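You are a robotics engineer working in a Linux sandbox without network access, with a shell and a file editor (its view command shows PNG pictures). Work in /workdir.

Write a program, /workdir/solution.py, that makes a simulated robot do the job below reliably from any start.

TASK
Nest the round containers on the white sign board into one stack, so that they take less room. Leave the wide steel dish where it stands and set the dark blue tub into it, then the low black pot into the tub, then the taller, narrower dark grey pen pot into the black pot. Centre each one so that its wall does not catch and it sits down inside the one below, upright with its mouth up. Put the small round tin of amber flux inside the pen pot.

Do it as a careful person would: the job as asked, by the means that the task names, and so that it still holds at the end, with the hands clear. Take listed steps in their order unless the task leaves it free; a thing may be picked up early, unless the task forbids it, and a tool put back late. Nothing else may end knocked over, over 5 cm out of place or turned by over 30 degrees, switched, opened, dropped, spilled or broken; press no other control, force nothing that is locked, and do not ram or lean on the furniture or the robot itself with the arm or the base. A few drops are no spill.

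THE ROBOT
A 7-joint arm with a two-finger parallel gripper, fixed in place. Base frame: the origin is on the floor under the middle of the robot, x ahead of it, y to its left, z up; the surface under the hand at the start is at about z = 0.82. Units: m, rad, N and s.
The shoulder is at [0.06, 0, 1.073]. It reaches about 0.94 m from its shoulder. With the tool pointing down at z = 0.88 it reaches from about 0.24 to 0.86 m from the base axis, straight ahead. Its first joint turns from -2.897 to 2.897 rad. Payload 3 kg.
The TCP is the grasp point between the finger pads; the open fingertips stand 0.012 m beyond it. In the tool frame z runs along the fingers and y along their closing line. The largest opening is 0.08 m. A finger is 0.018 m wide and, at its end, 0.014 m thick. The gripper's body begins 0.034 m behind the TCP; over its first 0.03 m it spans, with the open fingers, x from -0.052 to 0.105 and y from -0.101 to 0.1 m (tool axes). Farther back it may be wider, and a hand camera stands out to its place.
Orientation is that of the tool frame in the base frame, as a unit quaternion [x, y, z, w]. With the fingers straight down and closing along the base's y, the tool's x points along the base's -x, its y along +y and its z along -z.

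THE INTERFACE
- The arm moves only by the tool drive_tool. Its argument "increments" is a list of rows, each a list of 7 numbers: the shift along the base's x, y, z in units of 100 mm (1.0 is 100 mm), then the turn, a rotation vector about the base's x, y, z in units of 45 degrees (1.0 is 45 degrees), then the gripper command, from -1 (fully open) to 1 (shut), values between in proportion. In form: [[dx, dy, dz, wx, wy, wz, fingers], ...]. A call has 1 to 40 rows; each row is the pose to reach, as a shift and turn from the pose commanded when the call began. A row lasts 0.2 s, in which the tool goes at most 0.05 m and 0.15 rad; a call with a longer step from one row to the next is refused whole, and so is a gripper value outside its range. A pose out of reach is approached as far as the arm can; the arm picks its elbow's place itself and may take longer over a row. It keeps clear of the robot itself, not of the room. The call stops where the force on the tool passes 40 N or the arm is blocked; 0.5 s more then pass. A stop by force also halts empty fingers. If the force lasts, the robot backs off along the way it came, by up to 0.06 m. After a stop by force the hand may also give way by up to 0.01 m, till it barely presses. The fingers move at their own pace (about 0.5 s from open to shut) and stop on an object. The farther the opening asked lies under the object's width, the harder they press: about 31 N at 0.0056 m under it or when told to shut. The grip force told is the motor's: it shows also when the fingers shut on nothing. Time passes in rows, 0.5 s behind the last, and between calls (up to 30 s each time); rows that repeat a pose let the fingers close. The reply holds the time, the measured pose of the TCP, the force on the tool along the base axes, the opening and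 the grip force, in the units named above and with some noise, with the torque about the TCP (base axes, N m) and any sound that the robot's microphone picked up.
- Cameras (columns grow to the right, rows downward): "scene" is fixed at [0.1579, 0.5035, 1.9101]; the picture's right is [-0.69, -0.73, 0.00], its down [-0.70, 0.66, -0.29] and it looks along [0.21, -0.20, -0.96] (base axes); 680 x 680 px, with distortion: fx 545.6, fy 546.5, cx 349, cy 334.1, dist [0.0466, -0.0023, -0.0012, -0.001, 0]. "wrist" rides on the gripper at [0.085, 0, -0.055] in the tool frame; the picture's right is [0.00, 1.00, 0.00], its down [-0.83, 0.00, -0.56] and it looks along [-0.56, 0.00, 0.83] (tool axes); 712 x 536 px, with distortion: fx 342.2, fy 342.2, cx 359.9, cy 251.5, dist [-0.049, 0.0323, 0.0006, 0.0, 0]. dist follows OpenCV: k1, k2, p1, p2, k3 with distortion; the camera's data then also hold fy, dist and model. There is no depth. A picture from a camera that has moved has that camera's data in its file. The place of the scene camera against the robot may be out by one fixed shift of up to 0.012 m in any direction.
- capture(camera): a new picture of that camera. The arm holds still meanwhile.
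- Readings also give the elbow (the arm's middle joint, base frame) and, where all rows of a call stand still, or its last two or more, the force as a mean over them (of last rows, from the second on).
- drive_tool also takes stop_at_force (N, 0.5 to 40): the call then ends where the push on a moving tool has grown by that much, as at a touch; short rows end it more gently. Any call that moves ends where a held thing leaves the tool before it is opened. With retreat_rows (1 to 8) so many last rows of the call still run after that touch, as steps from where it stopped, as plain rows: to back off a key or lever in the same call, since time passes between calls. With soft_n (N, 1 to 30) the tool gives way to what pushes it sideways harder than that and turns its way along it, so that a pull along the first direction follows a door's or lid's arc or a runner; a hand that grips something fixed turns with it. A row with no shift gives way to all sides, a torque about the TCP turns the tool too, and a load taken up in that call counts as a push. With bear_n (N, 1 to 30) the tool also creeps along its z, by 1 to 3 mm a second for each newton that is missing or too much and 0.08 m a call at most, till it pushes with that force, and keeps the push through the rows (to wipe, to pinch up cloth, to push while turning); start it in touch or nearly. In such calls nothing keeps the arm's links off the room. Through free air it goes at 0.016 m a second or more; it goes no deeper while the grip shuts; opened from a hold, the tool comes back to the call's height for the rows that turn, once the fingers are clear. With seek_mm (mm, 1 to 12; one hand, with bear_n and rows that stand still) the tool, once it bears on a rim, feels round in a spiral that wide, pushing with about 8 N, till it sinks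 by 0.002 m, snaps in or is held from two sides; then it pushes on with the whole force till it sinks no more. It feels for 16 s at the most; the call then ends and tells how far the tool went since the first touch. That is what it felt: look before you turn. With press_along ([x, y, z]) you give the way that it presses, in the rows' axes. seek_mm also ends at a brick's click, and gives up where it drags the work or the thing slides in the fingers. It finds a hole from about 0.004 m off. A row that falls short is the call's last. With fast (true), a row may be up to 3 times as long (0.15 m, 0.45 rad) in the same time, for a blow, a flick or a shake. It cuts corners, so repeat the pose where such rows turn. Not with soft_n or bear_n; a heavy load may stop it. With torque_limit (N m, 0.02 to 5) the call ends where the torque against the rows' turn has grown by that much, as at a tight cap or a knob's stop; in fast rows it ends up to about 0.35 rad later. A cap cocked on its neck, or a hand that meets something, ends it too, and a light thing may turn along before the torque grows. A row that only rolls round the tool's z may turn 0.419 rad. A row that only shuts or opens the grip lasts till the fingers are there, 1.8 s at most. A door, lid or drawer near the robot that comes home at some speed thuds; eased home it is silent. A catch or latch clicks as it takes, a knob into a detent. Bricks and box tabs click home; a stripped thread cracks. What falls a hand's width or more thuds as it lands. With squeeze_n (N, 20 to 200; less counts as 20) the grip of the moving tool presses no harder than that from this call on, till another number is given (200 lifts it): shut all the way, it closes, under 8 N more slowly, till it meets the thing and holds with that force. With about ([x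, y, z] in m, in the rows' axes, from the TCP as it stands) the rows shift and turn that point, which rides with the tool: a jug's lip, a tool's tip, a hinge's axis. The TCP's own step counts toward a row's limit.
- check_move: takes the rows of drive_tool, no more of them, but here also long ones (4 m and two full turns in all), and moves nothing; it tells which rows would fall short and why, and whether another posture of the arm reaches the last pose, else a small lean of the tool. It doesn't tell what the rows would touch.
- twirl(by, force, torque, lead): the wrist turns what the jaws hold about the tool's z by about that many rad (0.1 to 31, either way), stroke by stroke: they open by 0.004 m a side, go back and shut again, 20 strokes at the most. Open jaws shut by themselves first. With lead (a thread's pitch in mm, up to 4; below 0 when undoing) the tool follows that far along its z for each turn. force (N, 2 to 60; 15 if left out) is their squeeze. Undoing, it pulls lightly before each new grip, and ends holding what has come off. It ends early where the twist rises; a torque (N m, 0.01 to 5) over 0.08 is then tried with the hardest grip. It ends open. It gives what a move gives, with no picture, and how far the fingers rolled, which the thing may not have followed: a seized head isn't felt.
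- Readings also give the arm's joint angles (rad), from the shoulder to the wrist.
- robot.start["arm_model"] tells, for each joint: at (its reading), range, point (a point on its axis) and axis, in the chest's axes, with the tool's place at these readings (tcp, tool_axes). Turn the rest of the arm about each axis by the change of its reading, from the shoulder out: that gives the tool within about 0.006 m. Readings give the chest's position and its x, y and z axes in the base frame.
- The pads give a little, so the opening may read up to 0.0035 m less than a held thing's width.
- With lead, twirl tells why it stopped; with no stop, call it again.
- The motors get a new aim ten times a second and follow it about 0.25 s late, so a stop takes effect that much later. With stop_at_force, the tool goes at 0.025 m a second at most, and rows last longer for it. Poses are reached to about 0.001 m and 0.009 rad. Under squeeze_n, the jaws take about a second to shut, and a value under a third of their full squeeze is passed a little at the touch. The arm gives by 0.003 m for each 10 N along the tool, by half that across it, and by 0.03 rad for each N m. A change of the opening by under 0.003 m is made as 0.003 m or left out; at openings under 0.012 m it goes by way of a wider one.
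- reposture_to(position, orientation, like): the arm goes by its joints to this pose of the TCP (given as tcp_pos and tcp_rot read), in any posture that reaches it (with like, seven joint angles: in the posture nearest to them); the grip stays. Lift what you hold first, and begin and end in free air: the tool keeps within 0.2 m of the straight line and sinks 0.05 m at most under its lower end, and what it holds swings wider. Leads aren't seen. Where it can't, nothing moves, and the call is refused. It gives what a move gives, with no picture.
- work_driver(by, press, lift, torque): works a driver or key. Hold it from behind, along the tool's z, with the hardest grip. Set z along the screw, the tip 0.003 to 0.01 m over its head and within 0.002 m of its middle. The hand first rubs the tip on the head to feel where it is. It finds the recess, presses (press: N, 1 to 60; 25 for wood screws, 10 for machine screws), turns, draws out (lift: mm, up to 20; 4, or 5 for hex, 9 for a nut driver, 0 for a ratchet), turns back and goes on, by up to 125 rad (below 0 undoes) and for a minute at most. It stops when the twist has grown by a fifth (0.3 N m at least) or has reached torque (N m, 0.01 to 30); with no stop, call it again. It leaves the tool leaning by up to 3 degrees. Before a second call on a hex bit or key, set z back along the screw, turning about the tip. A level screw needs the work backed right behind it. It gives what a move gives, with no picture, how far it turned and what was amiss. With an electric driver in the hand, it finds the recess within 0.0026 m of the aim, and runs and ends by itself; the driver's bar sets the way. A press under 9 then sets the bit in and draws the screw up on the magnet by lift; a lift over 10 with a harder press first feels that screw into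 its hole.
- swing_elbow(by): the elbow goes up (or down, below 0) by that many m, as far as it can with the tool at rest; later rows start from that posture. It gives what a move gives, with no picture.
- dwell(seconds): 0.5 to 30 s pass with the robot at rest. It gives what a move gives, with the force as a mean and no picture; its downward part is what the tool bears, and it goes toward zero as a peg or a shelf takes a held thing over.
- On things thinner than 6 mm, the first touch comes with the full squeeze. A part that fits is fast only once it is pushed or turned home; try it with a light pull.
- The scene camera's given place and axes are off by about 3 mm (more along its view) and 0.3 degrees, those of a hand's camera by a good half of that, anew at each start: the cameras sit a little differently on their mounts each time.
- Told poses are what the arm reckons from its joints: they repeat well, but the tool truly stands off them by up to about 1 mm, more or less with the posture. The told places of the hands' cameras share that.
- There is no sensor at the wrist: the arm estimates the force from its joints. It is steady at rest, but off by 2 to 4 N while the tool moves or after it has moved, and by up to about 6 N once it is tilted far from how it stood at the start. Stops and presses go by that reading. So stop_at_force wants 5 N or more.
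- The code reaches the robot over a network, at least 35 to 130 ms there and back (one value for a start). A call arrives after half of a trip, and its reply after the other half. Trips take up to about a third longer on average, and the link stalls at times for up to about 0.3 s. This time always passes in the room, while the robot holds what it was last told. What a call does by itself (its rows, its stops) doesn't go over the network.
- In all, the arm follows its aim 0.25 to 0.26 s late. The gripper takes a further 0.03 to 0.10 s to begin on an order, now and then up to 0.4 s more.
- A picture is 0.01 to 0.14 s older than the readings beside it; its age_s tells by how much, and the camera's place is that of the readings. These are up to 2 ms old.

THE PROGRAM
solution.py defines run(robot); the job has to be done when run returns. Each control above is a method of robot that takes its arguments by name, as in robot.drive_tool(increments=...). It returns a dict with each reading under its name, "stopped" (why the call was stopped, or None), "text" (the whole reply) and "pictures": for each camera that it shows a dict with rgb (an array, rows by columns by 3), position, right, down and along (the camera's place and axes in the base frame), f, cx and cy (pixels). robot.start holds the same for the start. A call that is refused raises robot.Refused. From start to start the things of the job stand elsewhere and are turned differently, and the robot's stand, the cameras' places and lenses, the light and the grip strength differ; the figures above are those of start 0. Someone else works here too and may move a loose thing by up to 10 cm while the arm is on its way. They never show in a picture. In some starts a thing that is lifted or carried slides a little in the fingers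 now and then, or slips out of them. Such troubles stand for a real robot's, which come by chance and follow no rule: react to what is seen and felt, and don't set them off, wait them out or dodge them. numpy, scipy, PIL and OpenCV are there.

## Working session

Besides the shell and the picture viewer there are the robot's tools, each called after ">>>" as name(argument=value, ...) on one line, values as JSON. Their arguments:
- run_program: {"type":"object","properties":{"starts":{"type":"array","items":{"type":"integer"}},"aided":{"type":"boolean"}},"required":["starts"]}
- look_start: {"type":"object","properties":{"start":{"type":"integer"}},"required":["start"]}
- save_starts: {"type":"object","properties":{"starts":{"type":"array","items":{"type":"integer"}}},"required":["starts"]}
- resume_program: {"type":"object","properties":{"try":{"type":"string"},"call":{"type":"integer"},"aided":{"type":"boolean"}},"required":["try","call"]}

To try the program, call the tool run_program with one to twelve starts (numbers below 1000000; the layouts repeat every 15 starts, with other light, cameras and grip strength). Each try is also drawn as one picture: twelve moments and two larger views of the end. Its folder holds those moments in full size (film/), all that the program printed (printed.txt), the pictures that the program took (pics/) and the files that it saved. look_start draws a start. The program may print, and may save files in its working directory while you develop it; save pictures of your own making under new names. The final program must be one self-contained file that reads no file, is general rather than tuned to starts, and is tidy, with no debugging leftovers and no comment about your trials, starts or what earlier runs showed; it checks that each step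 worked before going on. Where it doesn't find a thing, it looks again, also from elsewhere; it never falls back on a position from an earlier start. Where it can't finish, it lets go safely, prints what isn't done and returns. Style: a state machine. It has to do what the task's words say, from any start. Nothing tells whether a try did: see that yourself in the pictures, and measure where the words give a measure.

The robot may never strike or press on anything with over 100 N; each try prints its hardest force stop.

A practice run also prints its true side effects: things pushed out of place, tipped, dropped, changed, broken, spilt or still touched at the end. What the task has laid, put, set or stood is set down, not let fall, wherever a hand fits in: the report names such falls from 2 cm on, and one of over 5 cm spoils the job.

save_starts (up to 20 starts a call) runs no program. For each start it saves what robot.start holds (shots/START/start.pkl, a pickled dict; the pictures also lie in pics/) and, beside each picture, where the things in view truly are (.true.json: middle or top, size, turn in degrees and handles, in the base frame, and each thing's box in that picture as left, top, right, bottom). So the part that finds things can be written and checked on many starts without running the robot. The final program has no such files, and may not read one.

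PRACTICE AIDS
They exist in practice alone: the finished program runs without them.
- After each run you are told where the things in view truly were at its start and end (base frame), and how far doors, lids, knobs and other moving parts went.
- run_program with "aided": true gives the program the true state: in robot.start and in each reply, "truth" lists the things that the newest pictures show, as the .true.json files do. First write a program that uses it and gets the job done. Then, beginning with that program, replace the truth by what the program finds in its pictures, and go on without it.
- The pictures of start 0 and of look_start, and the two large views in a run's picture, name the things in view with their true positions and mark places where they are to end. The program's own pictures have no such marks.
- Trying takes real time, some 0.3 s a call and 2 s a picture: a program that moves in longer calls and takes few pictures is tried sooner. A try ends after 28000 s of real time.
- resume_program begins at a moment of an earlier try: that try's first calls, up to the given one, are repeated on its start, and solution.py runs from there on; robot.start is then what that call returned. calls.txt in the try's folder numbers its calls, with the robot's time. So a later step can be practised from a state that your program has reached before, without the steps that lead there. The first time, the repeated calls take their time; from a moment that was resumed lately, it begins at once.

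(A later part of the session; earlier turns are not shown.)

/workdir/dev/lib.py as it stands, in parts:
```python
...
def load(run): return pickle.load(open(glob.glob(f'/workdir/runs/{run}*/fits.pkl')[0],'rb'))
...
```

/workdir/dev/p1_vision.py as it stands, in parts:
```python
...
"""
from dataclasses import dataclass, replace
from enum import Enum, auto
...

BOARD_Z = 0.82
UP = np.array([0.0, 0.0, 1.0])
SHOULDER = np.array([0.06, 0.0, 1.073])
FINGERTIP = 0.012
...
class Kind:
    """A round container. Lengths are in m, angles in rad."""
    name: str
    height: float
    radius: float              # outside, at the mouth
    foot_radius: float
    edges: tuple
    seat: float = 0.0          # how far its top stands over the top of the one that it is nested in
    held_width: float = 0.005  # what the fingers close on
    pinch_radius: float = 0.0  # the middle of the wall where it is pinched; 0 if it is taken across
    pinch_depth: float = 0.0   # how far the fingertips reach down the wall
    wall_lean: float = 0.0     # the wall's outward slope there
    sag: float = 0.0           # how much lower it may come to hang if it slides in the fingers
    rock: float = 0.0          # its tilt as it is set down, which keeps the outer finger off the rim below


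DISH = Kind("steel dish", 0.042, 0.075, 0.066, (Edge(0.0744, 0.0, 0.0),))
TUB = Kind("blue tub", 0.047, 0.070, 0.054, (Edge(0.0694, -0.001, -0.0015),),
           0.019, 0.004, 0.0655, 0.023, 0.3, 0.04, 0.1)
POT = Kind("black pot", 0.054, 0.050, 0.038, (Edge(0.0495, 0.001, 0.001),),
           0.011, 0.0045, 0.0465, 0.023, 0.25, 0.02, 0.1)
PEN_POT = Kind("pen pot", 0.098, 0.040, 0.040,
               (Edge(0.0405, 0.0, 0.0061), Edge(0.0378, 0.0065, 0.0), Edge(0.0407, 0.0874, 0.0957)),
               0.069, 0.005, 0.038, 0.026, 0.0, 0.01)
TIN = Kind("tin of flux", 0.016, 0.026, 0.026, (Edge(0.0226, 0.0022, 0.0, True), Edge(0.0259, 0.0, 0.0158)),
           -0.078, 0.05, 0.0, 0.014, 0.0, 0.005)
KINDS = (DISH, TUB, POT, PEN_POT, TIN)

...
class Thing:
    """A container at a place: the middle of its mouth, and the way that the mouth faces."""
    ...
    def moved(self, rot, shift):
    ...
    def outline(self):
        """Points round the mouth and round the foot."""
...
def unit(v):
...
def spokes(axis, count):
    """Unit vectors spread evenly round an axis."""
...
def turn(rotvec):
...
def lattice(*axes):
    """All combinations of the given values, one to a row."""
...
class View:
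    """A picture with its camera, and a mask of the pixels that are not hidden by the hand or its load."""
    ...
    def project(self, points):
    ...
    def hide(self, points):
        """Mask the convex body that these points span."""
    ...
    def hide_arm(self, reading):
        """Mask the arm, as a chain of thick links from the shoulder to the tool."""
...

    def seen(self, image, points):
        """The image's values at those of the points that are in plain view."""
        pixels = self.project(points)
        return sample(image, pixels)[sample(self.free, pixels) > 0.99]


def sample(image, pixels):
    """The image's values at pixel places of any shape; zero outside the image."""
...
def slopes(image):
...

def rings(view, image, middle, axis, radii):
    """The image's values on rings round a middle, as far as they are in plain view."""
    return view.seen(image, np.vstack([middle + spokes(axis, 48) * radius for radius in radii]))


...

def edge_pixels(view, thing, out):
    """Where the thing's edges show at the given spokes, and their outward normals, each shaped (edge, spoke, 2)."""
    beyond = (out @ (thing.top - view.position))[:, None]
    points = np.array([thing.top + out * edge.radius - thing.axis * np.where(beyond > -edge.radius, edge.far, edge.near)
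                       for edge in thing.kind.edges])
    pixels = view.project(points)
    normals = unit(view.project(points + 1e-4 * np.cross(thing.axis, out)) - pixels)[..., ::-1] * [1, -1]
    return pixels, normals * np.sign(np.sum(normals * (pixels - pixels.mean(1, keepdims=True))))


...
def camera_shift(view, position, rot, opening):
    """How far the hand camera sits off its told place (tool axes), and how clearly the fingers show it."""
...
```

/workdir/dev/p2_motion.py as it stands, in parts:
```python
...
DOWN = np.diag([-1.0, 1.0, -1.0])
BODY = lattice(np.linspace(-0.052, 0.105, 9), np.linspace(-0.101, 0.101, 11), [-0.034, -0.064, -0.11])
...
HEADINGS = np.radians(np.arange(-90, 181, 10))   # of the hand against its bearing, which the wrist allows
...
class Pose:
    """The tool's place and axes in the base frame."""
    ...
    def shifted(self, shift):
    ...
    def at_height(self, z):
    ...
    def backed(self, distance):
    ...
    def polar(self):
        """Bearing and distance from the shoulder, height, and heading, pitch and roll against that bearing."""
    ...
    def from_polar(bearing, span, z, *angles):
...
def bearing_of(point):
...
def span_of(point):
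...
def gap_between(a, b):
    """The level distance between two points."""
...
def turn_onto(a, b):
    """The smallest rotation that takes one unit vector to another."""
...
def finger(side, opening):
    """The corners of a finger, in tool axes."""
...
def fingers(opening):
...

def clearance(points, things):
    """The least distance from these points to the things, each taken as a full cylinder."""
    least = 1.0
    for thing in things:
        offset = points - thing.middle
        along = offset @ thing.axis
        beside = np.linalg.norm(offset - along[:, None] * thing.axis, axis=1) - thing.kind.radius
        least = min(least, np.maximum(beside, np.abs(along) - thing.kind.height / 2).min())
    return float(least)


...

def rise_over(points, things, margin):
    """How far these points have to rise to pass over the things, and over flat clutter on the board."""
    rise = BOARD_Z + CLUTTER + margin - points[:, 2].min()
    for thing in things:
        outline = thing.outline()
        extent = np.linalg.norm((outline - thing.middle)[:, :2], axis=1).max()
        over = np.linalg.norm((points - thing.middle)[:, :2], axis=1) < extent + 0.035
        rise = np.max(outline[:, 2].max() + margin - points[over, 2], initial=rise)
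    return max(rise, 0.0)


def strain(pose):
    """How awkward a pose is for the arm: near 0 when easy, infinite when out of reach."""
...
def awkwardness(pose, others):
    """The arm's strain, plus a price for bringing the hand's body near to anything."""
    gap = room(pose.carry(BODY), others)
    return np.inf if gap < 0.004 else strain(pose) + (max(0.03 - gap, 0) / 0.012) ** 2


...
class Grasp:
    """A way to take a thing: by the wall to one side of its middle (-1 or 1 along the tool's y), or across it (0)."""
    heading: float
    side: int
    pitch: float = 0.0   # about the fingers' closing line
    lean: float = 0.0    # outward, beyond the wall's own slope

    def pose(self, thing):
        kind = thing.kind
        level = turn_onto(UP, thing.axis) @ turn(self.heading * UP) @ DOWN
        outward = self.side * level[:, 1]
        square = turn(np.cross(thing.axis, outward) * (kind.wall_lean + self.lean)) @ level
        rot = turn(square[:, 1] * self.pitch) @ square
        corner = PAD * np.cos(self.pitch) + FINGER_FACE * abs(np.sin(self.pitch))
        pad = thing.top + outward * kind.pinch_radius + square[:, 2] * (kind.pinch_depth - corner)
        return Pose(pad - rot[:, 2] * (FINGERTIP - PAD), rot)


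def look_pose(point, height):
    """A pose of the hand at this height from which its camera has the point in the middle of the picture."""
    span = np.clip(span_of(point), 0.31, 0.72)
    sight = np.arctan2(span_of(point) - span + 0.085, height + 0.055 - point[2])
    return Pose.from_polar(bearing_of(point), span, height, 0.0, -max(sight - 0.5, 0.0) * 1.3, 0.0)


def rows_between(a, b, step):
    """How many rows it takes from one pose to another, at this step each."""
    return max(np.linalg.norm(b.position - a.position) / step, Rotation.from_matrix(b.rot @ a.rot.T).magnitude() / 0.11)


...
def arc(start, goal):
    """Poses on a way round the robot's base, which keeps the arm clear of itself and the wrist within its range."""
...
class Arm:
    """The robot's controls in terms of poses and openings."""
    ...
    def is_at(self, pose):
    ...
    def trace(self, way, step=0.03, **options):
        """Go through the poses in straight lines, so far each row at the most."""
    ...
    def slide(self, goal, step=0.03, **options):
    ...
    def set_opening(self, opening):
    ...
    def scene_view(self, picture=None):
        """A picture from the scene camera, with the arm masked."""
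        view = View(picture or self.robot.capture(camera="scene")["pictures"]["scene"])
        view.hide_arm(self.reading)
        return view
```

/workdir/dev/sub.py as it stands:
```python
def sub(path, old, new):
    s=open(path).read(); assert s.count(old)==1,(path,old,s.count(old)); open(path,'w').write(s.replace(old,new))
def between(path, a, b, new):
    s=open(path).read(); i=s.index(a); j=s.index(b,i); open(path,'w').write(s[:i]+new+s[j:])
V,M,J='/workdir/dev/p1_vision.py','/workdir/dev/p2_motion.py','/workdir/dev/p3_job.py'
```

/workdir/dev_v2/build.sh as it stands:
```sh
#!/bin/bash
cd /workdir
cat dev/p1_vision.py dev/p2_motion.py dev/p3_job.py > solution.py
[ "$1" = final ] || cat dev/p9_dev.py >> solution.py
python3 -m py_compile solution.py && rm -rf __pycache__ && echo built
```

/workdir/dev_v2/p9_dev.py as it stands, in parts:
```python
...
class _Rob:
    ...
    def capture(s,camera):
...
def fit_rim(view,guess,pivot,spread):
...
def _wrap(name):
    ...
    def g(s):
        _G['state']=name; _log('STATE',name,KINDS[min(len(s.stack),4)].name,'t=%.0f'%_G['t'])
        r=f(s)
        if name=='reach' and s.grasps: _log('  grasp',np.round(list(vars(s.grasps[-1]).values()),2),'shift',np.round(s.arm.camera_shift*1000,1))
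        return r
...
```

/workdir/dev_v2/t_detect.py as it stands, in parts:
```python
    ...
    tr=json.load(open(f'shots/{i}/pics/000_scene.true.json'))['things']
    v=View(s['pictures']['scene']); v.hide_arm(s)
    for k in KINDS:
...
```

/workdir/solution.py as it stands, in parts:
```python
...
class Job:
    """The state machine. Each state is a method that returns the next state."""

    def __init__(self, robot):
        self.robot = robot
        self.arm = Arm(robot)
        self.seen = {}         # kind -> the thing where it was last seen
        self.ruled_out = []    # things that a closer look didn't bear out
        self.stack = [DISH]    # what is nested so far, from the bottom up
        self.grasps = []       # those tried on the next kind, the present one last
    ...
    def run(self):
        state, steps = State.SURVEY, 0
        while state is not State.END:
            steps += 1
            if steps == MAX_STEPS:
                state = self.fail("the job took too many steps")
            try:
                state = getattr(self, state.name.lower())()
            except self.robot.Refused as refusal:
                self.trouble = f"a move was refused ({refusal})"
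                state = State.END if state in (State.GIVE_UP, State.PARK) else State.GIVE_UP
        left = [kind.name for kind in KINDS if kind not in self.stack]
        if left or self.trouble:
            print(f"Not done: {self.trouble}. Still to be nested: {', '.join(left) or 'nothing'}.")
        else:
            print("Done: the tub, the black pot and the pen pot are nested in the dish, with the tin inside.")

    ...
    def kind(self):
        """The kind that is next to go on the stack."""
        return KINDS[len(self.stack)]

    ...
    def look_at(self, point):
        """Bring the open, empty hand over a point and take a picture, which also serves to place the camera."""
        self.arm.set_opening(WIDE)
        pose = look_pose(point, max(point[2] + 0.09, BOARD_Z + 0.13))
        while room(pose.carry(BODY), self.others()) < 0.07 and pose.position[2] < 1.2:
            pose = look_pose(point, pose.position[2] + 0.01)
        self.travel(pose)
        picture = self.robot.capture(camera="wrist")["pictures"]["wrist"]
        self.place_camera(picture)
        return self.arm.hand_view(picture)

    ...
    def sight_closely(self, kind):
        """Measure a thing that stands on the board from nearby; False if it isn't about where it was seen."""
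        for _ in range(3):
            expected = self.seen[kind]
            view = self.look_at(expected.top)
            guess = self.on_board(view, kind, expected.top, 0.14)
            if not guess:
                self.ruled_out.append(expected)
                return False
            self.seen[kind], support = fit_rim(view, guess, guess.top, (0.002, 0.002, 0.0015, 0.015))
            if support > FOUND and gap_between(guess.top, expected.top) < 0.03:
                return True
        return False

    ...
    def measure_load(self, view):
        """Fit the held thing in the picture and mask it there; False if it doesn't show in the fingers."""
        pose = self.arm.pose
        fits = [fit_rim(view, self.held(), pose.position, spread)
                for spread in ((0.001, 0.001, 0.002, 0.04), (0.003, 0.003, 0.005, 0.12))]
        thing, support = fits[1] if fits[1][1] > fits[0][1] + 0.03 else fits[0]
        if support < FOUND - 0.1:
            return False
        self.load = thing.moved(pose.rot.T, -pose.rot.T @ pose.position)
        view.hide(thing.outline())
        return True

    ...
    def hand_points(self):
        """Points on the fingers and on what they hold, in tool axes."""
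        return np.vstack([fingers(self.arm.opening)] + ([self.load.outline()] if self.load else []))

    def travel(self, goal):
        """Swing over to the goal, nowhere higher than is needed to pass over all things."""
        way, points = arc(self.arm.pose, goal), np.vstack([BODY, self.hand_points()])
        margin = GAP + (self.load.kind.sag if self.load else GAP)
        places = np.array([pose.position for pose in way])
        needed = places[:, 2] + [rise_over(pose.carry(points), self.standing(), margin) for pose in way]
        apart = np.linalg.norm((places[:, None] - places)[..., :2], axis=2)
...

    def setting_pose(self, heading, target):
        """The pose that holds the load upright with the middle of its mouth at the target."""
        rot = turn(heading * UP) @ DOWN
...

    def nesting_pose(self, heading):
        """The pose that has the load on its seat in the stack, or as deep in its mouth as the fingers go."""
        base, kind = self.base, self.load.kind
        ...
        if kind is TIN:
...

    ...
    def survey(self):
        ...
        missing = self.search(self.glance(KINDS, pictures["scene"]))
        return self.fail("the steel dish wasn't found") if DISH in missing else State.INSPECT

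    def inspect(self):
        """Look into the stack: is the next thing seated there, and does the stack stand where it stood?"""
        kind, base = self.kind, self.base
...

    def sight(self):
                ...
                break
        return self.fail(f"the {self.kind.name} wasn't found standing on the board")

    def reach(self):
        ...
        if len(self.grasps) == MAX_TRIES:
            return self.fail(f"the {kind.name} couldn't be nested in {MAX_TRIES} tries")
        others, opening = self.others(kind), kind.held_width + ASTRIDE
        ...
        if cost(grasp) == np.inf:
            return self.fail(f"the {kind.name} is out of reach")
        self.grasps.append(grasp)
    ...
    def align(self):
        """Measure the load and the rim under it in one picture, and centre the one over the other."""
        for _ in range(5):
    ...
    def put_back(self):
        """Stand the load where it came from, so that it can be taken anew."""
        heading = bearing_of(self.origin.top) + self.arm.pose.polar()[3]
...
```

View /workdir/pics/a.png

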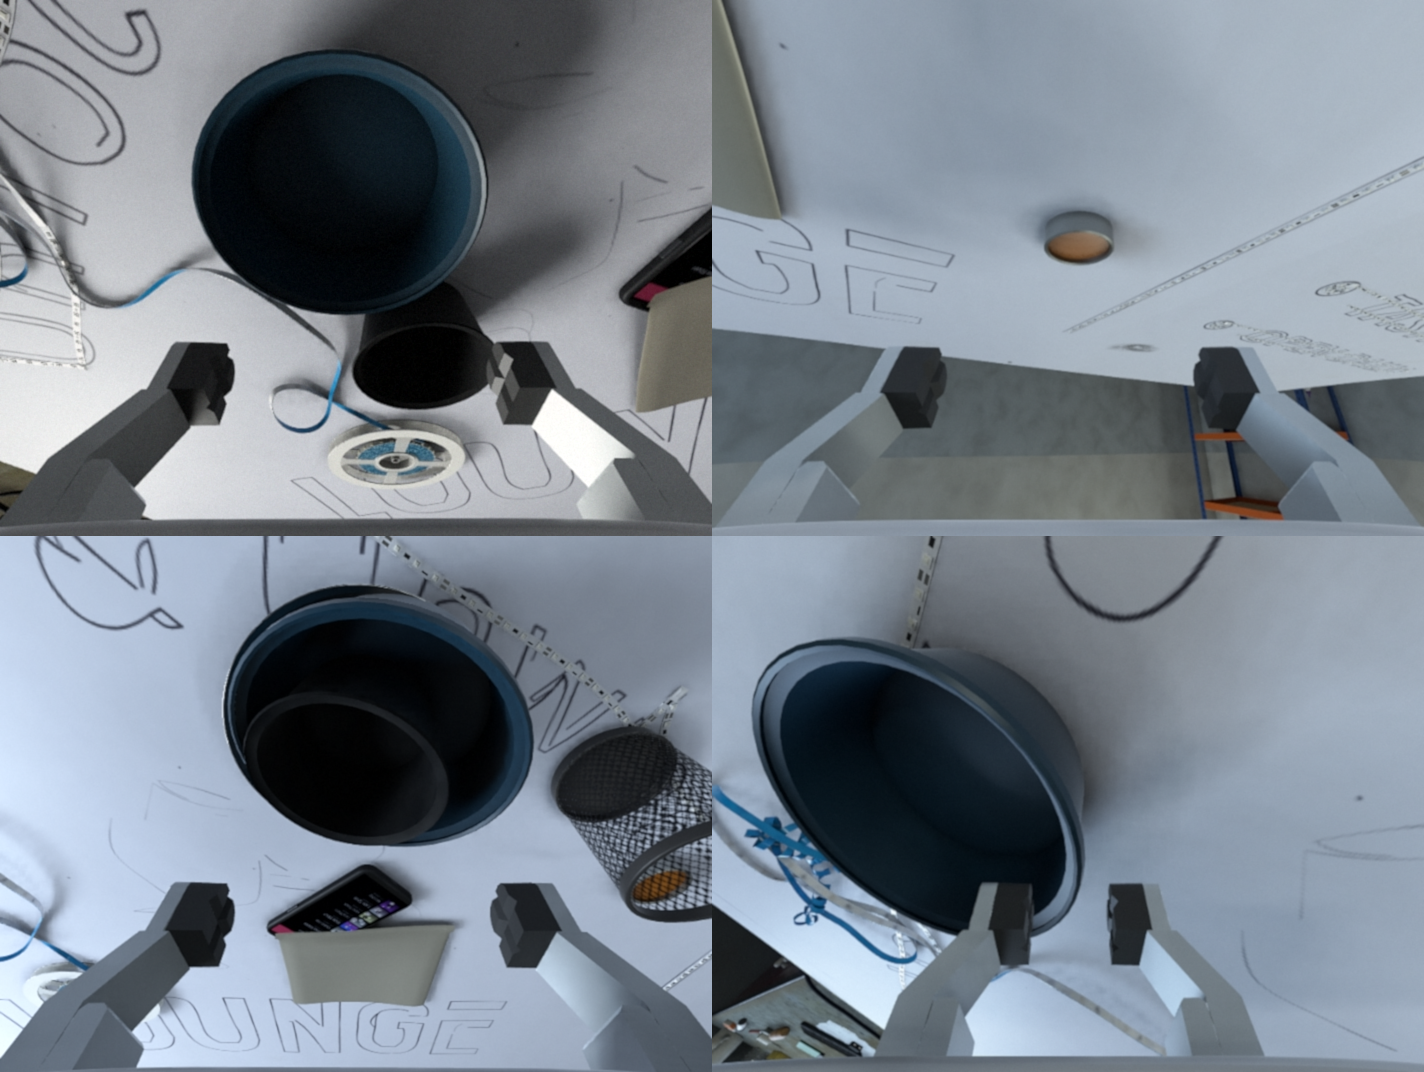

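```bash
cd /workdir; python3 - <<'EOF'
exec(open('/workdir/dev/sub.py').read())
sub(V,"from dataclasses import dataclass, replace","from dataclasses import dataclass, field, replace")
sub(V,"    edges: tuple\n","    edges: tuple = field(compare=False)\n")
sub(V,"0.011, 0.0045, 0.0465, 0.023, 0.25, 0.02, 0.1)","0.011, 0.004, 0.0465, 0.022, 0.25, 0.02, 0.17)")
sub(V,"KINDS = (DISH,","UPTURNED_TIN = replace(TIN, edges=TIN.edges[1:])\nKINDS = (DISH,")
sub(V,"BOARD_Z = 0.82\n","BOARD_Z = 0.82\nWORKSPACE = np.array([0.3, 0.15]), 0.8   # its middle and half its width\n")
sub(V,'''    def seen(self, image, points):''','''    def shades(self, edge):
        """The image in which such an edge shows best."""
        return self.warmth * 2 if edge.amber else np.log(self.grey + 0.1)

    def seen(self, image, points):''')
between(V,"def rings(view","def edge_pixels",'''def grain(image, faint):
    """The direction of the image's edges as a doubled angle, near full length where their slope is not faint."""
    gx, gy = np.moveaxis(slopes(image), -1, 0)
    return np.dstack([gx * gx - gy * gy, 2 * gx * gy]) / (gx * gx + gy * gy + faint ** 2)[..., None]


def rings(view, image, middle, axis, radii):
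    """The image's values on rings round a middle, as far as they are in plain view."""
    return view.seen(image, np.vstack([middle + spokes(axis, 48) * radius for radius in radii]))


def has_its_colour(view, thing):
    """Whether the inside of a rim has the colour of this kind of thing."""
    kind, rim = thing.kind, thing.kind.edges[0]
    wall = rings(view, view.warmth, thing.top, thing.axis, rim.radius * np.array([0.75, 0.82, 0.89]))
    grey, warmth = (rings(view, image, thing.top, thing.axis, rim.radius * np.array([0.2, 0.4, 0.6, 0.78]))
                    for image in (view.grey, view.warmth))
    if min(len(wall), len(grey)) < 50:
        return False
    if kind == DISH:
        return np.median(grey) > 0.12 and np.mean(warmth < -0.12) < 0.1
    if kind == TUB:
        return np.mean(wall < -0.1) > 0.3 and np.median(grey) < 0.5
    if kind == POT:
        return np.percentile(grey, 80) < 0.25
    if kind == PEN_POT:
        return np.percentile(grey, 85) > 0.08
    return np.median(warmth) > 0.15 if rim.amber else np.median(grey) > 0.15


def stands_on_board(view, thing):
    """Whether the white board shows all round a thing, and a pen pot has its dark floor."""
    halo = rings(view, view.grey, thing.top, UP, [thing.kind.radius + 0.007])
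    board = rings(view, view.grey, np.array([*thing.top[:2], BOARD_Z]), UP, (0.095, 0.115))
    floor = rings(view, view.grey, thing.foot, UP, (0.01, 0.02, 0.028))
    if min(len(halo), len(board), len(floor)) < 15:
        return False
    white = np.percentile(board, 80)
    return (white > 0.45 and np.percentile(halo, 75) > 0.4 * white
            and (thing.kind != PEN_POT or np.percentile(floor, 80) < 0.6 * white))


def level_grid(middle, reach, cell, level):
    steps = np.arange(-reach, reach, cell)
    xs, ys = np.meshgrid(middle[0] + steps, middle[1] + steps)
    return np.dstack([xs, ys, np.full_like(xs, level)])


def peaks_of(score, grid, least):
    """The places within the arm's reach where a score has a peak; the highest first."""
    span = np.linalg.norm((grid - SHOULDER)[..., :2], axis=2)
    peaks = (score >= cv2.dilate(score, np.ones((15, 15)))) & (score > least) & (span > 0.2) & (span < 1.0)
    return grid[peaks][np.argsort(-score[peaks])]


def ring_map(view, image, grid, radius):
    """For each place of a level grid, how well the picture's edges follow a ring round it, from 0 to 1."""
    cell, pixels = grid[0, 1, 0] - grid[0, 0, 0], view.project(grid)
    free = cv2.erode(sample(view.free, pixels), np.ones((5, 5))) > 0.99
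    edges = (grain(sample(image, pixels), 12 * cell) * free[..., None]).astype(np.float32)
    half = int(radius / cell) + 5
    u, v = np.meshgrid(*[np.arange(-half, half + 1, dtype=np.float32)] * 2)
    ring = np.exp(-0.5 * ((np.hypot(u, v) * cell - radius) / 0.0015) ** 2)
    ring, angle = ring / ring.sum(), 2 * np.arctan2(v, u)
    return sum(cv2.filter2D(edges[..., i], -1, ring * wave(angle), borderType=cv2.BORDER_CONSTANT)
               for i, wave in enumerate((np.cos, np.sin)))


def detect(view, kind, level, middle, reach):
    """Upright things of a kind's size and colour with their tops at a level, near a middle; the clearest first."""
    rim, image = kind.edges[0], view.shades(kind.edges[0])
    depth = (rim.far + rim.near) / 2
    grid = level_grid(middle, reach + kind.radius, 0.002 if reach > 0.3 else 0.001, level)
    score = ring_map(view, image, grid - UP * depth, rim.radius - 0.0007)
    if kind == PEN_POT:
        foot = ring_map(view, image, grid - UP * (kind.height - depth), kind.foot_radius)
        score = (score + cv2.dilate(foot, np.ones((3, 3)))) / 2
    things = (Thing(kind, top, UP) for top in peaks_of(score, grid, 0.45))
    return [thing for thing in things if has_its_colour(view, thing)]


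def detect_askew(view, kind, middle, floors):
    """Likely poses of a thing near a middle, at any tilt and with its lowest point at one of the floors."""
    rim = kind.edges[0]
    edges = cv2.GaussianBlur(grain(cv2.GaussianBlur(view.shades(rim), (0, 0), 1.2), 0.01) * view.free[..., None],
                             (0, 0), 2.5).astype(np.float32)
    places, found = level_grid(middle, 0.09, 0.0045, 0.0).reshape(-1, 1, 3), []
    for tilt in np.linspace(0, np.pi / 2, 11) if kind == PEN_POT else np.linspace(0, 1.1, 8):
        for side in spokes(UP, 1 + int(32 * np.sin(tilt))):
            axis = UP * np.cos(tilt) + side * np.sin(tilt)
            shape = np.array([spokes(axis, 24) * edge.radius - axis * (edge.far + edge.near) / 2
                              for edge in kind.edges if edge.amber == rim.amber])
            for floor in floors:
                tops = places + UP * (floor + kind.height * np.cos(tilt) + kind.foot_radius * np.sin(tilt))
                pixels = view.project(tops[:, None] + shape)
                tx, ty = np.moveaxis(unit(np.roll(pixels, 1, 2) - np.roll(pixels, -1, 2)), -1, 0)
                score = np.sum(sample(edges, pixels) * np.stack([ty * ty - tx * tx, -2 * tx * ty], -1), axis=(1, 2, 3))
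                found.append((score.max(), Thing(kind, tops[score.argmax(), 0], axis)))
    return [thing for _, thing in sorted(found, key=lambda pair: -pair[0]) if has_its_colour(view, thing)][:12]


def detect_changes(before, now):
    """Places on the board where a fixed camera shows edges that it didn't show before; the clearest first."""
    old, new = (np.linalg.norm(slopes(np.log(view.grey + 0.1)), axis=2) for view in (before, now))
    fresh = np.clip(new - 1.5 * cv2.dilate(old, np.ones((3, 3))) - 0.01, 0, 0.04) * before.free * now.free
    board = cv2.blur(before.grey, (41, 41)) > 0.5
    grid = level_grid(*WORKSPACE, 0.008, BOARD_Z + 0.02)
    return peaks_of(sample(cv2.GaussianBlur(fresh, (0, 0), 10) * board, now.project(grid)), grid, 0.001)


''')

# ---- motion
between(M,"def clearance(points","def rise_over",'''def finger_skin(opening):
    """Closely set points on both fingers, in tool axes."""
    rings_ = [finger(side, opening).reshape(2, -1, 3) for side in (-1, 1)]
    return np.vstack([np.linspace(ring, np.roll(ring, 1, axis=1), 5).reshape(-1, 3) for ring in rings_])


def clearance(points, things, hollow=False):
    """The least distance from these points to the board and to the things, taken as full or as open."""
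    least = points[:, 2].min() - BOARD_Z
    for thing in things:
        kind, offset = thing.kind, points - thing.foot
        along = offset @ thing.axis
        wall = np.interp(along, (0, kind.height), (kind.foot_radius, kind.radius))
        beside = np.linalg.norm(offset - along[:, None] * thing.axis, axis=1) - wall
        beside = np.abs(beside + 0.003) - 0.003 if hollow else beside
        least = min(least, np.maximum(beside, np.abs(along - kind.height / 2) - kind.height / 2).min())
    return float(least)


''')
sub(M,"gap = room(pose.carry(BODY), others)","gap = clearance(pose.carry(BODY), others)")
sub(M,"rings_ = [finger","profiles = [finger")
sub(M,"np.linspace(ring, np.roll(ring, 1, axis=1), 5).reshape(-1, 3) for ring in rings_]","np.linspace(p, np.roll(p, 1, axis=1), 5).reshape(-1, 3) for p in profiles]")
between(M,"    heading: float\n    side","    def pose(self, thing)",'''    heading: float
    side: int
    depth: float   # how far the fingertips reach down
    pitch: float   # about the fingers' closing line
    lean: float    # outward, beyond the wall's own slope

''')
sub(M,"(kind.pinch_depth - corner)","(self.depth - corner)")
between(M,"def look_pose","def rows_between",'''def look_pose(point, distance, heading):
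    """A pose that points the fingers at a point from this distance, leaning where it lies far out or close in."""
    lean = np.interp(span_of(point), (0.2, 0.33, 0.68, 0.95), (-0.4, 0.0, 0.0, 0.6))
    rot = turn(bearing_of(point) * UP) @ turn([0, -lean, 0]) @ turn(heading * UP) @ DOWN
    return Pose(point, rot).backed(distance)


''')
sub(M,"        view.hide_arm(self.reading)\n","        view.hide_arm(self.reading)\n        view.hide(self.pose.carry(np.vstack([BODY, fingers(self.opening)])))\n")
EOF
cat > dev/p3_job.py <<'EOF'


# ---------------------------------------------------------------- the job

class State(Enum):
    SURVEY = auto()
    INSPECT = auto()
    UNSTACK = auto()
    SIGHT = auto()
    SIGHT_FALLEN = auto()
    SEARCH = auto()
    REACH = auto()
    GRIP = auto()
    LIFT = auto()
    CARRY = auto()
    ALIGN = auto()
    LOWER = auto()
    RELEASE = auto()
    PUT_BACK = auto()
    RECOVER = auto()
    GIVE_UP = auto()
    PARK = auto()
    END = auto()


WIDE = 0.08                                   # the largest opening
ASTRIDE, LET_GO = 0.02, 0.015                 # openings beyond the held width
GAP = 0.02                                    # between a load and what it passes over
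FOUND = 0.6                                   # the share of a thing's edges that a picture has to show
LOOKS = (0.0, 1.4, -1.4)                      # headings of the hand for close looks from different sides
OUTLOOKS = (-0.6, 0.0, 0.6, 1.2, 1.7)         # bearings for wide looks over the board
MAX_TRIES, MAX_SEARCHES, MAX_STEPS = 8, 10, 200


def forms_of(kind):
    """The ways in which a kind may show; the tin may land bottom up."""
    return (TIN, UPTURNED_TIN) if kind == TIN else (kind,)


class Job:
    """The state machine. Each state is a method that returns the next state."""

    def __init__(self, robot):
        self.robot = robot
        self.arm = Arm(robot)
        self.first_scene = self.arm.scene_view(robot.start["pictures"]["scene"])
        self.seen = {}                                 # kind -> the thing where it was last seen
        self.homes = {}                                # kind -> a free place on the board for it
        self.grasps = {kind: [] for kind in KINDS}     # those tried, the present one last
        self.stack = [DISH]                            # what is nested so far, from the bottom up
        self.ruled_out = []                            # things that a closer look didn't bear out
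        self.searches = 0
        self.load = None                               # the held thing, in tool axes
        self.heading = None                            # of the hand, for setting it down
        self.catches = 0                               # how often it has caught on the way down
        self.released = False                          # it was last let go in the stack
        self.shifts = []                               # measurements of the hand camera's offset
        self.trouble = None

    def run(self):
        state, steps = State.SURVEY, 0
        while state is not State.END:
            steps += 1
            if steps == MAX_STEPS:
                state = self.fail("the job took too many steps")
            try:
                state = getattr(self, state.name.lower())()
            except self.robot.Refused as refusal:
                self.trouble = f"a move was refused ({refusal})"
                state = {State.GIVE_UP: State.PARK, State.PARK: State.END}.get(state, State.GIVE_UP)
        left = [kind.name for kind in KINDS if kind not in self.stack]
        if left or self.trouble:
            print(f"Not done: {self.trouble}. Still to be nested: {', '.join(left) or 'nothing'}.")
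        else:
            print("Done: the tub, the black pot and the pen pot are nested in the dish, with the tin inside.")

    def fail(self, trouble):
        self.trouble = trouble
        return State.GIVE_UP

    # ------------------------------------------------------------ what is where

    @property
    def kind(self):
        """The kind that is next to go on the stack."""
        return KINDS[len(self.stack)]

    @property
    def base(self):
        return self.seen[self.stack[-1]]

    def others(self, *kinds):
        return [thing for kind, thing in self.seen.items() if kind not in kinds]

    def standing(self):
        return self.others(self.load.kind) if self.load else self.others()

    def held(self, pose=None):
        pose = pose or self.arm.pose
        return self.load.moved(pose.rot, pose.position)

    def holding(self):
        return self.arm.opening > 0.0015 and abs(self.arm.opening - self.kind.held_width) < 0.005

    def on_board(self, view, kind, middle, reach):
        """Things of a kind in this view that stand at the board's level and not in another; the likeliest first."""
        taken = self.others(*KINDS[KINDS.index(kind):])
        return [thing for thing in detect(view, kind, BOARD_Z + kind.height, middle, reach)
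                if all(gap_between(thing.top, other.top) > other.kind.radius for other in taken)]

    def is_ruled_out(self, thing):
        return any(old.kind == thing.kind and gap_between(old.top, thing.top) < 0.04 for old in self.ruled_out)

    def spot(self, view, kinds):
        """Note where a wide view shows these kinds; returns those that it doesn't show."""
        missing = []
        for kind in kinds:
            things = [thing for thing in self.on_board(view, kind, *WORKSPACE)
                      if stands_on_board(view, thing) and not self.is_ruled_out(thing)]
            if not things:
                missing.append(kind)
            elif kind not in self.seen or gap_between(things[0].top, self.seen[kind].top) > 0.025:
                self.seen[kind] = things[0]
        return missing

    def outlooks(self):
        """Wide views by both cameras, with the arm at one place after another; the scene camera's come second."""
        here = bearing_of(self.arm.pose.position)
        for bearing in sorted(OUTLOOKS, key=lambda b: abs(b - here)):
            self.travel(Pose.from_polar(bearing, 0.45, 1.2, 0.0, 0.0, 0.0))
            yield self.arm.hand_view(), self.arm.scene_view()

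    def look_round(self, kinds):
        """Look for these kinds all over the board; returns those still missing."""
        for hand_view, scene_view in self.outlooks() if kinds else ():
            kinds = self.spot(hand_view, self.spot(scene_view, kinds))
            if not kinds:
                break
        return kinds

    def look_at(self, point, heading, distance=0.1):
        """Bring the open, empty hand over a point and take a picture, which also serves to place the camera."""
        self.arm.set_opening(WIDE)
        pose = look_pose(point, distance + max(BOARD_Z + 0.04 - point[2], 0), heading)
        while clearance(pose.carry(BODY), self.others()) < 0.07 and pose.position[2] < 1.2:
            pose = pose.backed(0.01)
        self.travel(pose)
        picture = self.robot.capture(camera="wrist")["pictures"]["wrist"]
        self.place_camera(picture)
        return self.arm.hand_view(picture)

    def place_camera(self, picture):
        pose = self.arm.pose
        shift, clarity = camera_shift(View(picture), pose.position, pose.rot, self.arm.opening)
        if clarity > 0.55:
            self.shifts.append(shift)
            self.arm.camera_shift = np.median(self.shifts, axis=0)

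    def sight_closely(self, kind):
        """Measure a thing that stands on the board from nearby; False if it isn't about where it was seen."""
        for heading in LOOKS:
            expected = self.seen[kind]
            view = self.look_at(expected.top, heading)
            for guess in self.on_board(view, kind, expected.top, 0.14)[:3]:
                thing, support = fit_rim(view, guess, guess.top, (0.002, 0.002, 0.0015, 0.015))
                if support > FOUND + 0.1:
                    self.seen[kind] = thing
                    if gap_between(thing.top, expected.top) < 0.03:
                        return True
                    break
        return False

    def sight_askew(self, kind, point):
        """A thing near a point at any tilt, as two pictures from different sides agree on it; or None."""
        views = [self.look_at(point, heading, 0.16) for heading in (-0.7, 0.9)]
        top = self.base.top[2] if gap_between(point, self.base.top) < 0.2 else BOARD_Z
        best, most = None, FOUND
        for first, second in (views, views[::-1]):
            for form in forms_of(kind):
                for guess in detect_askew(first, form, point, np.arange(BOARD_Z, min(top, 0.9) + 0.01, 0.012)):
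                    thing, support = fit_rim(first, guess, guess.top, (0.003, 0.003, 0.005, 0.06))
                    if support > most:
                        thing = fit_rim(second, thing, thing.top, (0.002, 0.002, 0.002, 0.02))[0]
                        support = min(fit_rim(view, thing, thing.top, (0.0005, 0.0005, 0.0005, 0.005))[1]
                                      for view in views)
                    if support > most and has_its_colour(second, thing):
                        best, most = thing, support
        return best

    def in_stack(self, view, expected, reach):
        """An upright thing of the expected kind at the expected height and within reach of that place, or None."""
        for form in forms_of(expected.kind):
            for guess in [replace(expected, kind=form)] + detect(view, form, expected.top[2], expected.top, reach)[:2]:
                thing, support = fit_rim(view, guess, guess.foot, (0.002, 0.002, 0.0015, 0.02))
                if (support > FOUND and abs(thing.top[2] - expected.top[2]) < 0.005 and thing.tilt < 0.12
                        and gap_between(thing.top, expected.top) < reach and has_its_colour(view, thing)):
                    return thing
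        return None

    def measure_load(self, view):
        """Fit the held thing in the picture and mask it there; False if it doesn't show in the fingers."""
        pose = self.arm.pose
        fits = [fit_rim(view, self.held(), pose.position, spread)
                for spread in ((0.001, 0.001, 0.002, 0.04), (0.003, 0.003, 0.005, 0.12))]
        thing, support = fits[1] if fits[1][1] > fits[0][1] + 0.03 else fits[0]
        if support < FOUND + 0.1:
            for sag, swing in lattice((-0.36, -0.18, 0.0, 0.18, 0.36), (-0.6, -0.3, 0.0, 0.3, 0.6)):
                guess = self.held(Pose(pose.position, pose.rot @ turn([sag, swing, 0.0])))
                other, share = fit_rim(view, guess, pose.position, (0.002, 0.002, 0.004, 0.08))
                if share > max(support + 0.05, FOUND + 0.1):
                    thing, support = other, share
        if support < FOUND - 0.15:
            return False
        self.load = thing.moved(pose.rot.T, -pose.rot.T @ pose.position)
        view.hide(thing.outline())
        return True

    # ------------------------------------------------------------ moving about

    def hand_points(self):
        """Points on the fingers and on what they hold, in tool axes."""
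        return np.vstack([fingers(self.arm.opening)] + ([self.load.outline()] if self.load else []))

    def travel(self, goal):
        """Swing over to the goal, nowhere higher than is needed to pass over all things."""
        way, points = arc(self.arm.pose, goal), np.vstack([BODY, self.hand_points()])
        margin = GAP + (self.load.kind.sag if self.load else GAP)
        places = np.array([pose.position for pose in way])
        needed = places[:, 2] + [rise_over(pose.carry(points), self.standing(), margin) for pose in way]
        apart = np.linalg.norm((places[:, None] - places)[..., :2], axis=2)
        way = [pose.at_height(z) for pose, z in zip(way, np.max(needed - 1.5 * apart, axis=1))]
        return ((self.arm.is_at(way[0]) or self.arm.slide(way[0], 0.02)) and self.arm.trace(way[1:])
                and (way[-1].position[2] - goal.position[2] < 0.001 or self.arm.slide(goal, 0.02)))

    def best_grasp(self, thing):
        """The grasp that is easiest for the arm and leaves the hand most room, or None."""
        kind, others = thing.kind, self.others(thing.kind)
        skin = finger_skin(kind.held_width + ASTRIDE)

        def cost(grasp):
            pose = grasp.pose(thing)
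            price = awkwardness(pose, others)
            if price == np.inf or clearance(pose.carry(BODY), [thing]) < 0.003:
                return np.inf
            room = clearance(pose.carry(skin), others, hollow=True)
            tried = sum(old.side == grasp.side and np.cos(old.heading - grasp.heading) > 0.9
                        for old in self.grasps[kind])
            return (price + strain(pose.backed(0.035)) / 2 + tried / 2 + (grasp.depth < kind.pinch_depth) * 5
                    + (grasp.lean / 0.12) ** 2 + (grasp.pitch / 0.25) ** 2
                    + (max((0.001 if kind == TIN else 0.006) - room, 0) / 0.001) ** 2)

        sides, leans = ([0], [0]) if kind == TIN else ([-1, 1], np.arange(0, 0.4, 0.07))
        pitches = np.linspace(-0.96, 0.96, 25) if kind == TIN or thing.tilt > 0.5 else [0]
        options = lattice(bearing_of(thing.top) + HEADINGS, sides, kind.pinch_depth * np.array([1, 0.55]),
                          pitches, leans if len(pitches) == 1 else [0])
        grasp = min((Grasp(*values) for values in options), key=cost)
        return grasp if cost(grasp) < np.inf else None

    def setting_pose(self, heading, target):
        """The pose that holds the load upright with the middle of its mouth at the target."""
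        rot = turn(heading * UP) @ DOWN
        rot = turn_onto(rot @ self.load.axis, UP) @ rot
        return Pose(target - rot @ self.load.top, rot)

    def nesting_pose(self, heading):
        """The pose that has the load on its seat in the stack, or as deep in its mouth as the fingers go."""
        base, kind = self.base, self.load.kind
        pose = self.setting_pose(heading, base.top + UP * kind.seat)
        if kind == TIN:
            return pose.shifted(UP * (base.top[2] + 0.002 - pose.carry(fingers(kind.held_width))[:, 2].min()))
        middle = self.held(pose).middle
        rock = turn(unit(np.cross(UP, middle - pose.position)) * kind.rock)
        return Pose(middle + rock @ (pose.position - middle) + UP * kind.foot_radius * kind.rock, rock @ pose.rot)

    def hover_pose(self, heading, gap=GAP):
        pose = self.nesting_pose(heading)
        return pose.shifted(UP * (self.base.top[2] + gap - pose.carry(self.hand_points())[:, 2].min()))

    # ------------------------------------------------------------ the states that look

    def survey(self):
        """Find all things, roughly, and the dish closely."""
        self.place_camera(self.robot.start["pictures"]["wrist"])
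        self.look_round(self.spot(self.first_scene, KINDS))
        for _ in range(3):
            if DISH not in self.seen:
                break
            if self.sight_closely(DISH):
                return State.SIGHT
            self.ruled_out.append(self.seen.pop(DISH))
            self.look_round([DISH])
        return self.fail("the steel dish wasn't found")

    def inspect(self):
        """Look into the stack: is the next thing seated there, and does the stack stand where it stood?"""
        kind, intact = self.kind, False
        for heading in LOOKS:
            base = self.base
            view = self.look_at(base.top + UP * max(kind.seat, 0), heading)
            thing = self.in_stack(view, Thing(kind, base.top + base.axis * kind.seat, base.axis), 0.022)
            if thing:
                self.seen[kind], self.released = thing, False
                if kind != TIN and gap_between(thing.top, base.top) > 0.008 and len(self.grasps[kind]) < MAX_TRIES:
                    return State.REACH
                self.stack.append(kind)
                return State.PARK if kind == TIN else State.SIGHT
            thing = self.in_stack(view, base, 0.13)
            if thing:
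                shift = (thing.top - base.top) * [1, 1, 0]
                self.seen.update({k: self.seen[k].moved(np.eye(3), shift) for k in self.stack})
                self.seen[base.kind], intact = thing, True
                if np.linalg.norm(shift) < 0.02 and not self.released:
                    break
        self.released = False
        return State.SIGHT if intact else State.UNSTACK

    def unstack(self):
        """The top of the stack is covered or upset: take off what lies on it, or else nest it anew."""
        thing = self.sight_askew(self.kind, self.base.top)
        if thing and thing.tilt > 0.1 and gap_between(thing.top, self.base.top) < self.base.kind.radius + 0.04:
            self.seen[self.kind] = thing
            return State.REACH
        if self.base.kind == DISH:
            return State.SURVEY
        self.stack.pop()
        return State.INSPECT

    def sight(self):
        """Measure the next thing where it stands on the board."""
        self.spot(self.arm.scene_view(), KINDS[len(self.stack):])
        if self.kind not in self.seen:
            return State.SEARCH
        if not self.sight_closely(self.kind):
            return State.SIGHT_FALLEN
        self.homes[self.kind] = self.seen[self.kind].top
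        return State.REACH

    def sight_fallen(self):
        """Look for the next thing at any tilt, round the place where it should be."""
        thing = self.sight_askew(self.kind, self.seen[self.kind].middle)
        if not thing:
            self.ruled_out.append(self.seen.pop(self.kind))
            return State.SEARCH
        self.seen[self.kind] = thing
        self.homes.setdefault(self.kind, np.array([*thing.top[:2], BOARD_Z + self.kind.height]))
        return State.REACH

    def search(self):
        """Look for the next thing all over the board, and failing that for anything that has newly come to lie there."""
        self.searches += 1
        if self.searches > MAX_SEARCHES:
            return self.fail(f"the {self.kind.name} wasn't found")
        strays = []
        for hand_view, scene_view in self.outlooks():
            if not self.spot(hand_view, self.spot(scene_view, [self.kind])):
                return State.SIGHT
            for thing in self.others():
                scene_view.hide(thing.outline())
            strays += [Thing(self.kind, place, UP) for place in detect_changes(self.first_scene, scene_view)[:2]]
        strays = [thing for thing in strays if not self.is_ruled_out(thing)]
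        if not strays:
            self.ruled_out = []
            self.searches += MAX_SEARCHES // 3
            return State.SEARCH
        self.seen[self.kind] = max(strays, key=lambda a: sum(gap_between(a.top, b.top) < 0.03 for b in strays))
        return State.SIGHT_FALLEN

    # ------------------------------------------------------------ the states that handle

    def reach(self):
        """Go just over the thing, and make sure that it is still there."""
        kind, thing = self.kind, self.seen[self.kind]
        if len(self.grasps[kind]) == MAX_TRIES:
            return self.fail(f"the {kind.name} couldn't be nested in {MAX_TRIES} tries")
        grasp = self.best_grasp(thing)
        if not grasp:
            return self.fail(f"the {kind.name} is out of reach")
        self.grasps[kind].append(grasp)
        self.ruled_out = []
        self.arm.set_opening(kind.held_width + ASTRIDE)
        above = grasp.pose(thing).backed(grasp.depth + 0.012)
        if not (self.travel(above.backed(0.03)) and self.arm.slide(above, 0.015) and self.arm.is_at(above)):
            return State.RECOVER
        found, support = fit_rim(self.arm.hand_view(), thing, thing.top, (0.001, 0.001, 0.0007, 0.01))
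        if support < FOUND - 0.2 or gap_between(found.top, thing.top) > 0.005:
            return State.RECOVER
        self.seen[kind] = found
        return State.GRIP

    def grip(self):
        thing, grasp = self.seen[self.kind], self.grasps[self.kind][-1]
        pose = grasp.pose(thing)
        self.arm.slide(pose.backed(grasp.depth + 0.004), 0.01)
        if not self.arm.slide(pose, 0.004, stop_at_force=7):
            self.arm.slide(self.arm.pose.backed(0.002))
            if np.linalg.norm(self.arm.pose.position - pose.position) > 0.4 * grasp.depth:
                return State.RECOVER
        self.arm.grip(0.0)
        if not self.holding():
            return State.RECOVER
        square = replace(grasp, lean=0.0).pose(thing)
        self.load, self.catches = thing.moved(square.rot.T, -square.rot.T @ square.position), 0
        return State.LIFT

    def lift(self):
        self.arm.slide(self.arm.pose.shifted(UP * 0.025), 0.008)
        if not self.holding():
            return State.RECOVER
        return State.CARRY if self.measure_load(self.arm.hand_view()) else State.PUT_BACK

    def carry(self):
        others, bearing = self.others(self.kind, *self.stack), bearing_of(self.base.top)

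        def cost(heading):
            return (awkwardness(self.nesting_pose(heading), others) + strain(self.hover_pose(heading))
                    + 0.1 * (heading - bearing - self.arm.pose.polar()[3]) ** 2)

        self.heading = min(bearing + HEADINGS, key=cost)
        if cost(self.heading) == np.inf:
            return State.PUT_BACK
        arrived = self.travel(self.hover_pose(self.heading, GAP + self.kind.sag))
        if not self.holding():
            return State.RECOVER
        return State.ALIGN if arrived else State.PUT_BACK

    def align(self):
        """Measure the load and the rim under it in one picture, and centre the one over the other."""
        for _ in range(6):
            view = self.arm.hand_view()
            if not self.holding():
                return State.RECOVER
            if not self.measure_load(view):
                return State.PUT_BACK
            base, support = fit_rim(view, self.base, self.base.top, (0.001, 0.001, 0.0005, 0.005))
            if support < FOUND - 0.1:
                return State.PUT_BACK
            self.seen[base.kind] = base
            here, goal = self.arm.pose, self.hover_pose(self.heading)
            off = np.linalg.norm(self.held(goal).outline() - self.held(here).outline(), axis=1).max()
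            self.arm.slide(goal, 0.01)
            if off < 0.004:
                return State.LOWER
        return State.PUT_BACK

    def lower(self):
        seat = self.nesting_pose(self.heading)
        if self.kind == TIN:
            self.arm.slide(seat, 0.004, stop_at_force=5)
        elif self.arm.slide(seat.shifted(UP * 0.008), 0.005, stop_at_force=6):
            self.arm.slide(seat.shifted(UP * (-0.0015 if self.kind.rock else -0.008)), 0.0015, stop_at_force=6)
        if not self.holding():
            return State.RECOVER
        if self.arm.pose.position[2] - seat.position[2] < 0.007:
            return State.RELEASE
        self.arm.slide(self.hover_pose(self.heading), 0.01)
        self.catches += 1
        return State.ALIGN if self.catches < 3 else State.PUT_BACK

    def release(self):
        self.let_go(LET_GO)
        self.released = True
        return State.INSPECT

    def put_back(self):
        """Stand the load where it came from, so that it can be taken anew."""
        home = self.homes[self.kind]
        headings = bearing_of(home) + HEADINGS
        pose = min((self.setting_pose(heading, home) for heading in headings),
                   key=lambda p: awkwardness(p, self.standing()) + 0.1 * (p.polar()[3] - self.arm.pose.polar()[3]) ** 2)
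        if self.travel(pose.shifted(UP * 0.025)) and self.holding():
            self.arm.slide(pose.shifted(UP * -0.004), 0.002, stop_at_force=5)
        return State.RECOVER

    def recover(self):
        self.let_go(ASTRIDE)
        return State.INSPECT

    def let_go(self, play):
        """Open the fingers and draw them back; a load is then to be looked for below."""
        if self.load:
            thing, self.load = self.held(), None
            floor = self.base.top[2] if gap_between(thing.top, self.base.top) < self.base.kind.radius else BOARD_Z
            self.seen[self.kind] = Thing(self.kind, np.array([*thing.middle[:2], min(thing.top[2], floor + thing.kind.height)]), UP)
        self.arm.grip(self.kind.held_width + play)
        self.arm.slide(self.arm.pose.backed(0.04), 0.01)

    def give_up(self):
        if self.load and self.holding():
            self.put_back()
            self.let_go(ASTRIDE)
        return State.PARK

    def park(self):
        self.arm.set_opening(WIDE)
        bearing, span = self.arm.pose.polar()[:2]
        self.travel(Pose.from_polar(bearing, np.clip(span, 0.4, 0.6), 1.15, 0.0, 0.0, 0.0))
        return State.END


def run(robot):
    Job(robot).run()
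EOF
sed -i "s/if name=='reach' and s.grasps: _log('  grasp',np.round(list(vars(s.grasps\[-1\]).values()),2)/if name=='reach' and s.grasps[s.kind]: _log('  grasp',np.round(list(vars(s.grasps[s.kind][-1]).values()),2)/" dev/p9_dev.py
dev/build.sh; cat dev/t_detect.py
```

```text
built
import sys,json,pickle,time
exec(open('dev/p1_vision.py').read())
NAMES={DISH:'dish',TUB:'tub',POT:'scrap pot',PEN_POT:'pen pot',TIN:'tin of'}
good={k:[] for k in KINDS}; FP={k:[] for k in KINDS}; MISS={k:[] for k in KINDS}
for i in range(60):
    s=pickle.load(open(f'shots/{i}/start.pkl','rb'))
    tr=json.load(open(f'shots/{i}/pics/000_scene.true.json'))['things']
    v=View(s['pictures']['scene']); v.hide_arm(s)
    for k in KINDS:
        t=[t for t in tr if NAMES[k] in t['name']][0]
        hits=[(1,h) for h in detect(v,k,BOARD_Z+k.height,(0.3,0.15),0.8) if has_its_colour(v,h) and stands_on_board(v,h)]
        ok=False
        for sc,h in hits:
            e=np.linalg.norm(h.top[:2]-t['centre'][:2])
            if e<0.03: ok=True; good[k].append((sc,e))
            elif not any(np.linalg.norm(h.top[:2]-u['centre'][:2])<0.07 for u in tr if any(n in u['name'] for n in ('tub','dish')) and NAMES[k] not in u['name']): FP[k].append((i,round(float(e),2),ok)) if not ok else None
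        if not ok:
            th=Thing(k,np.r_[t['centre'][:2],BOARD_Z+k.height],UP); out=spokes(UP,48)
            fr=sample(v.free,v.project(th.top+out*k.radius)).mean()
            if fr>0.7:
                mouth=np.vstack([th.top+out*k.edges[0].radius*x for x in (0.2,0.4,0.6,0.75,0.85)])
                MISS[k].append((i,round(float(fr),2),round(float(np.median(v.seen(v.grey,mouth))),2),round(float(np.mean(v.seen(v.warmth,mouth)<-0.12)),2),round(float(np.median(v.seen(v.warmth,mouth))),2),bool(stands_on_board(v,th)),bool(has_its_colour(v,th))))
for k in KINDS:
    g=np.array(good[k]); print(k.name,len(g),np.round(np.percentile(g[:,0],[0,10,50,100]),2),np.round(np.percentile(g[:,1],[50,100]),4),'\n  FP',FP[k][:12],len(FP[k]),'\n  MISS',MISS[k][:12])
```

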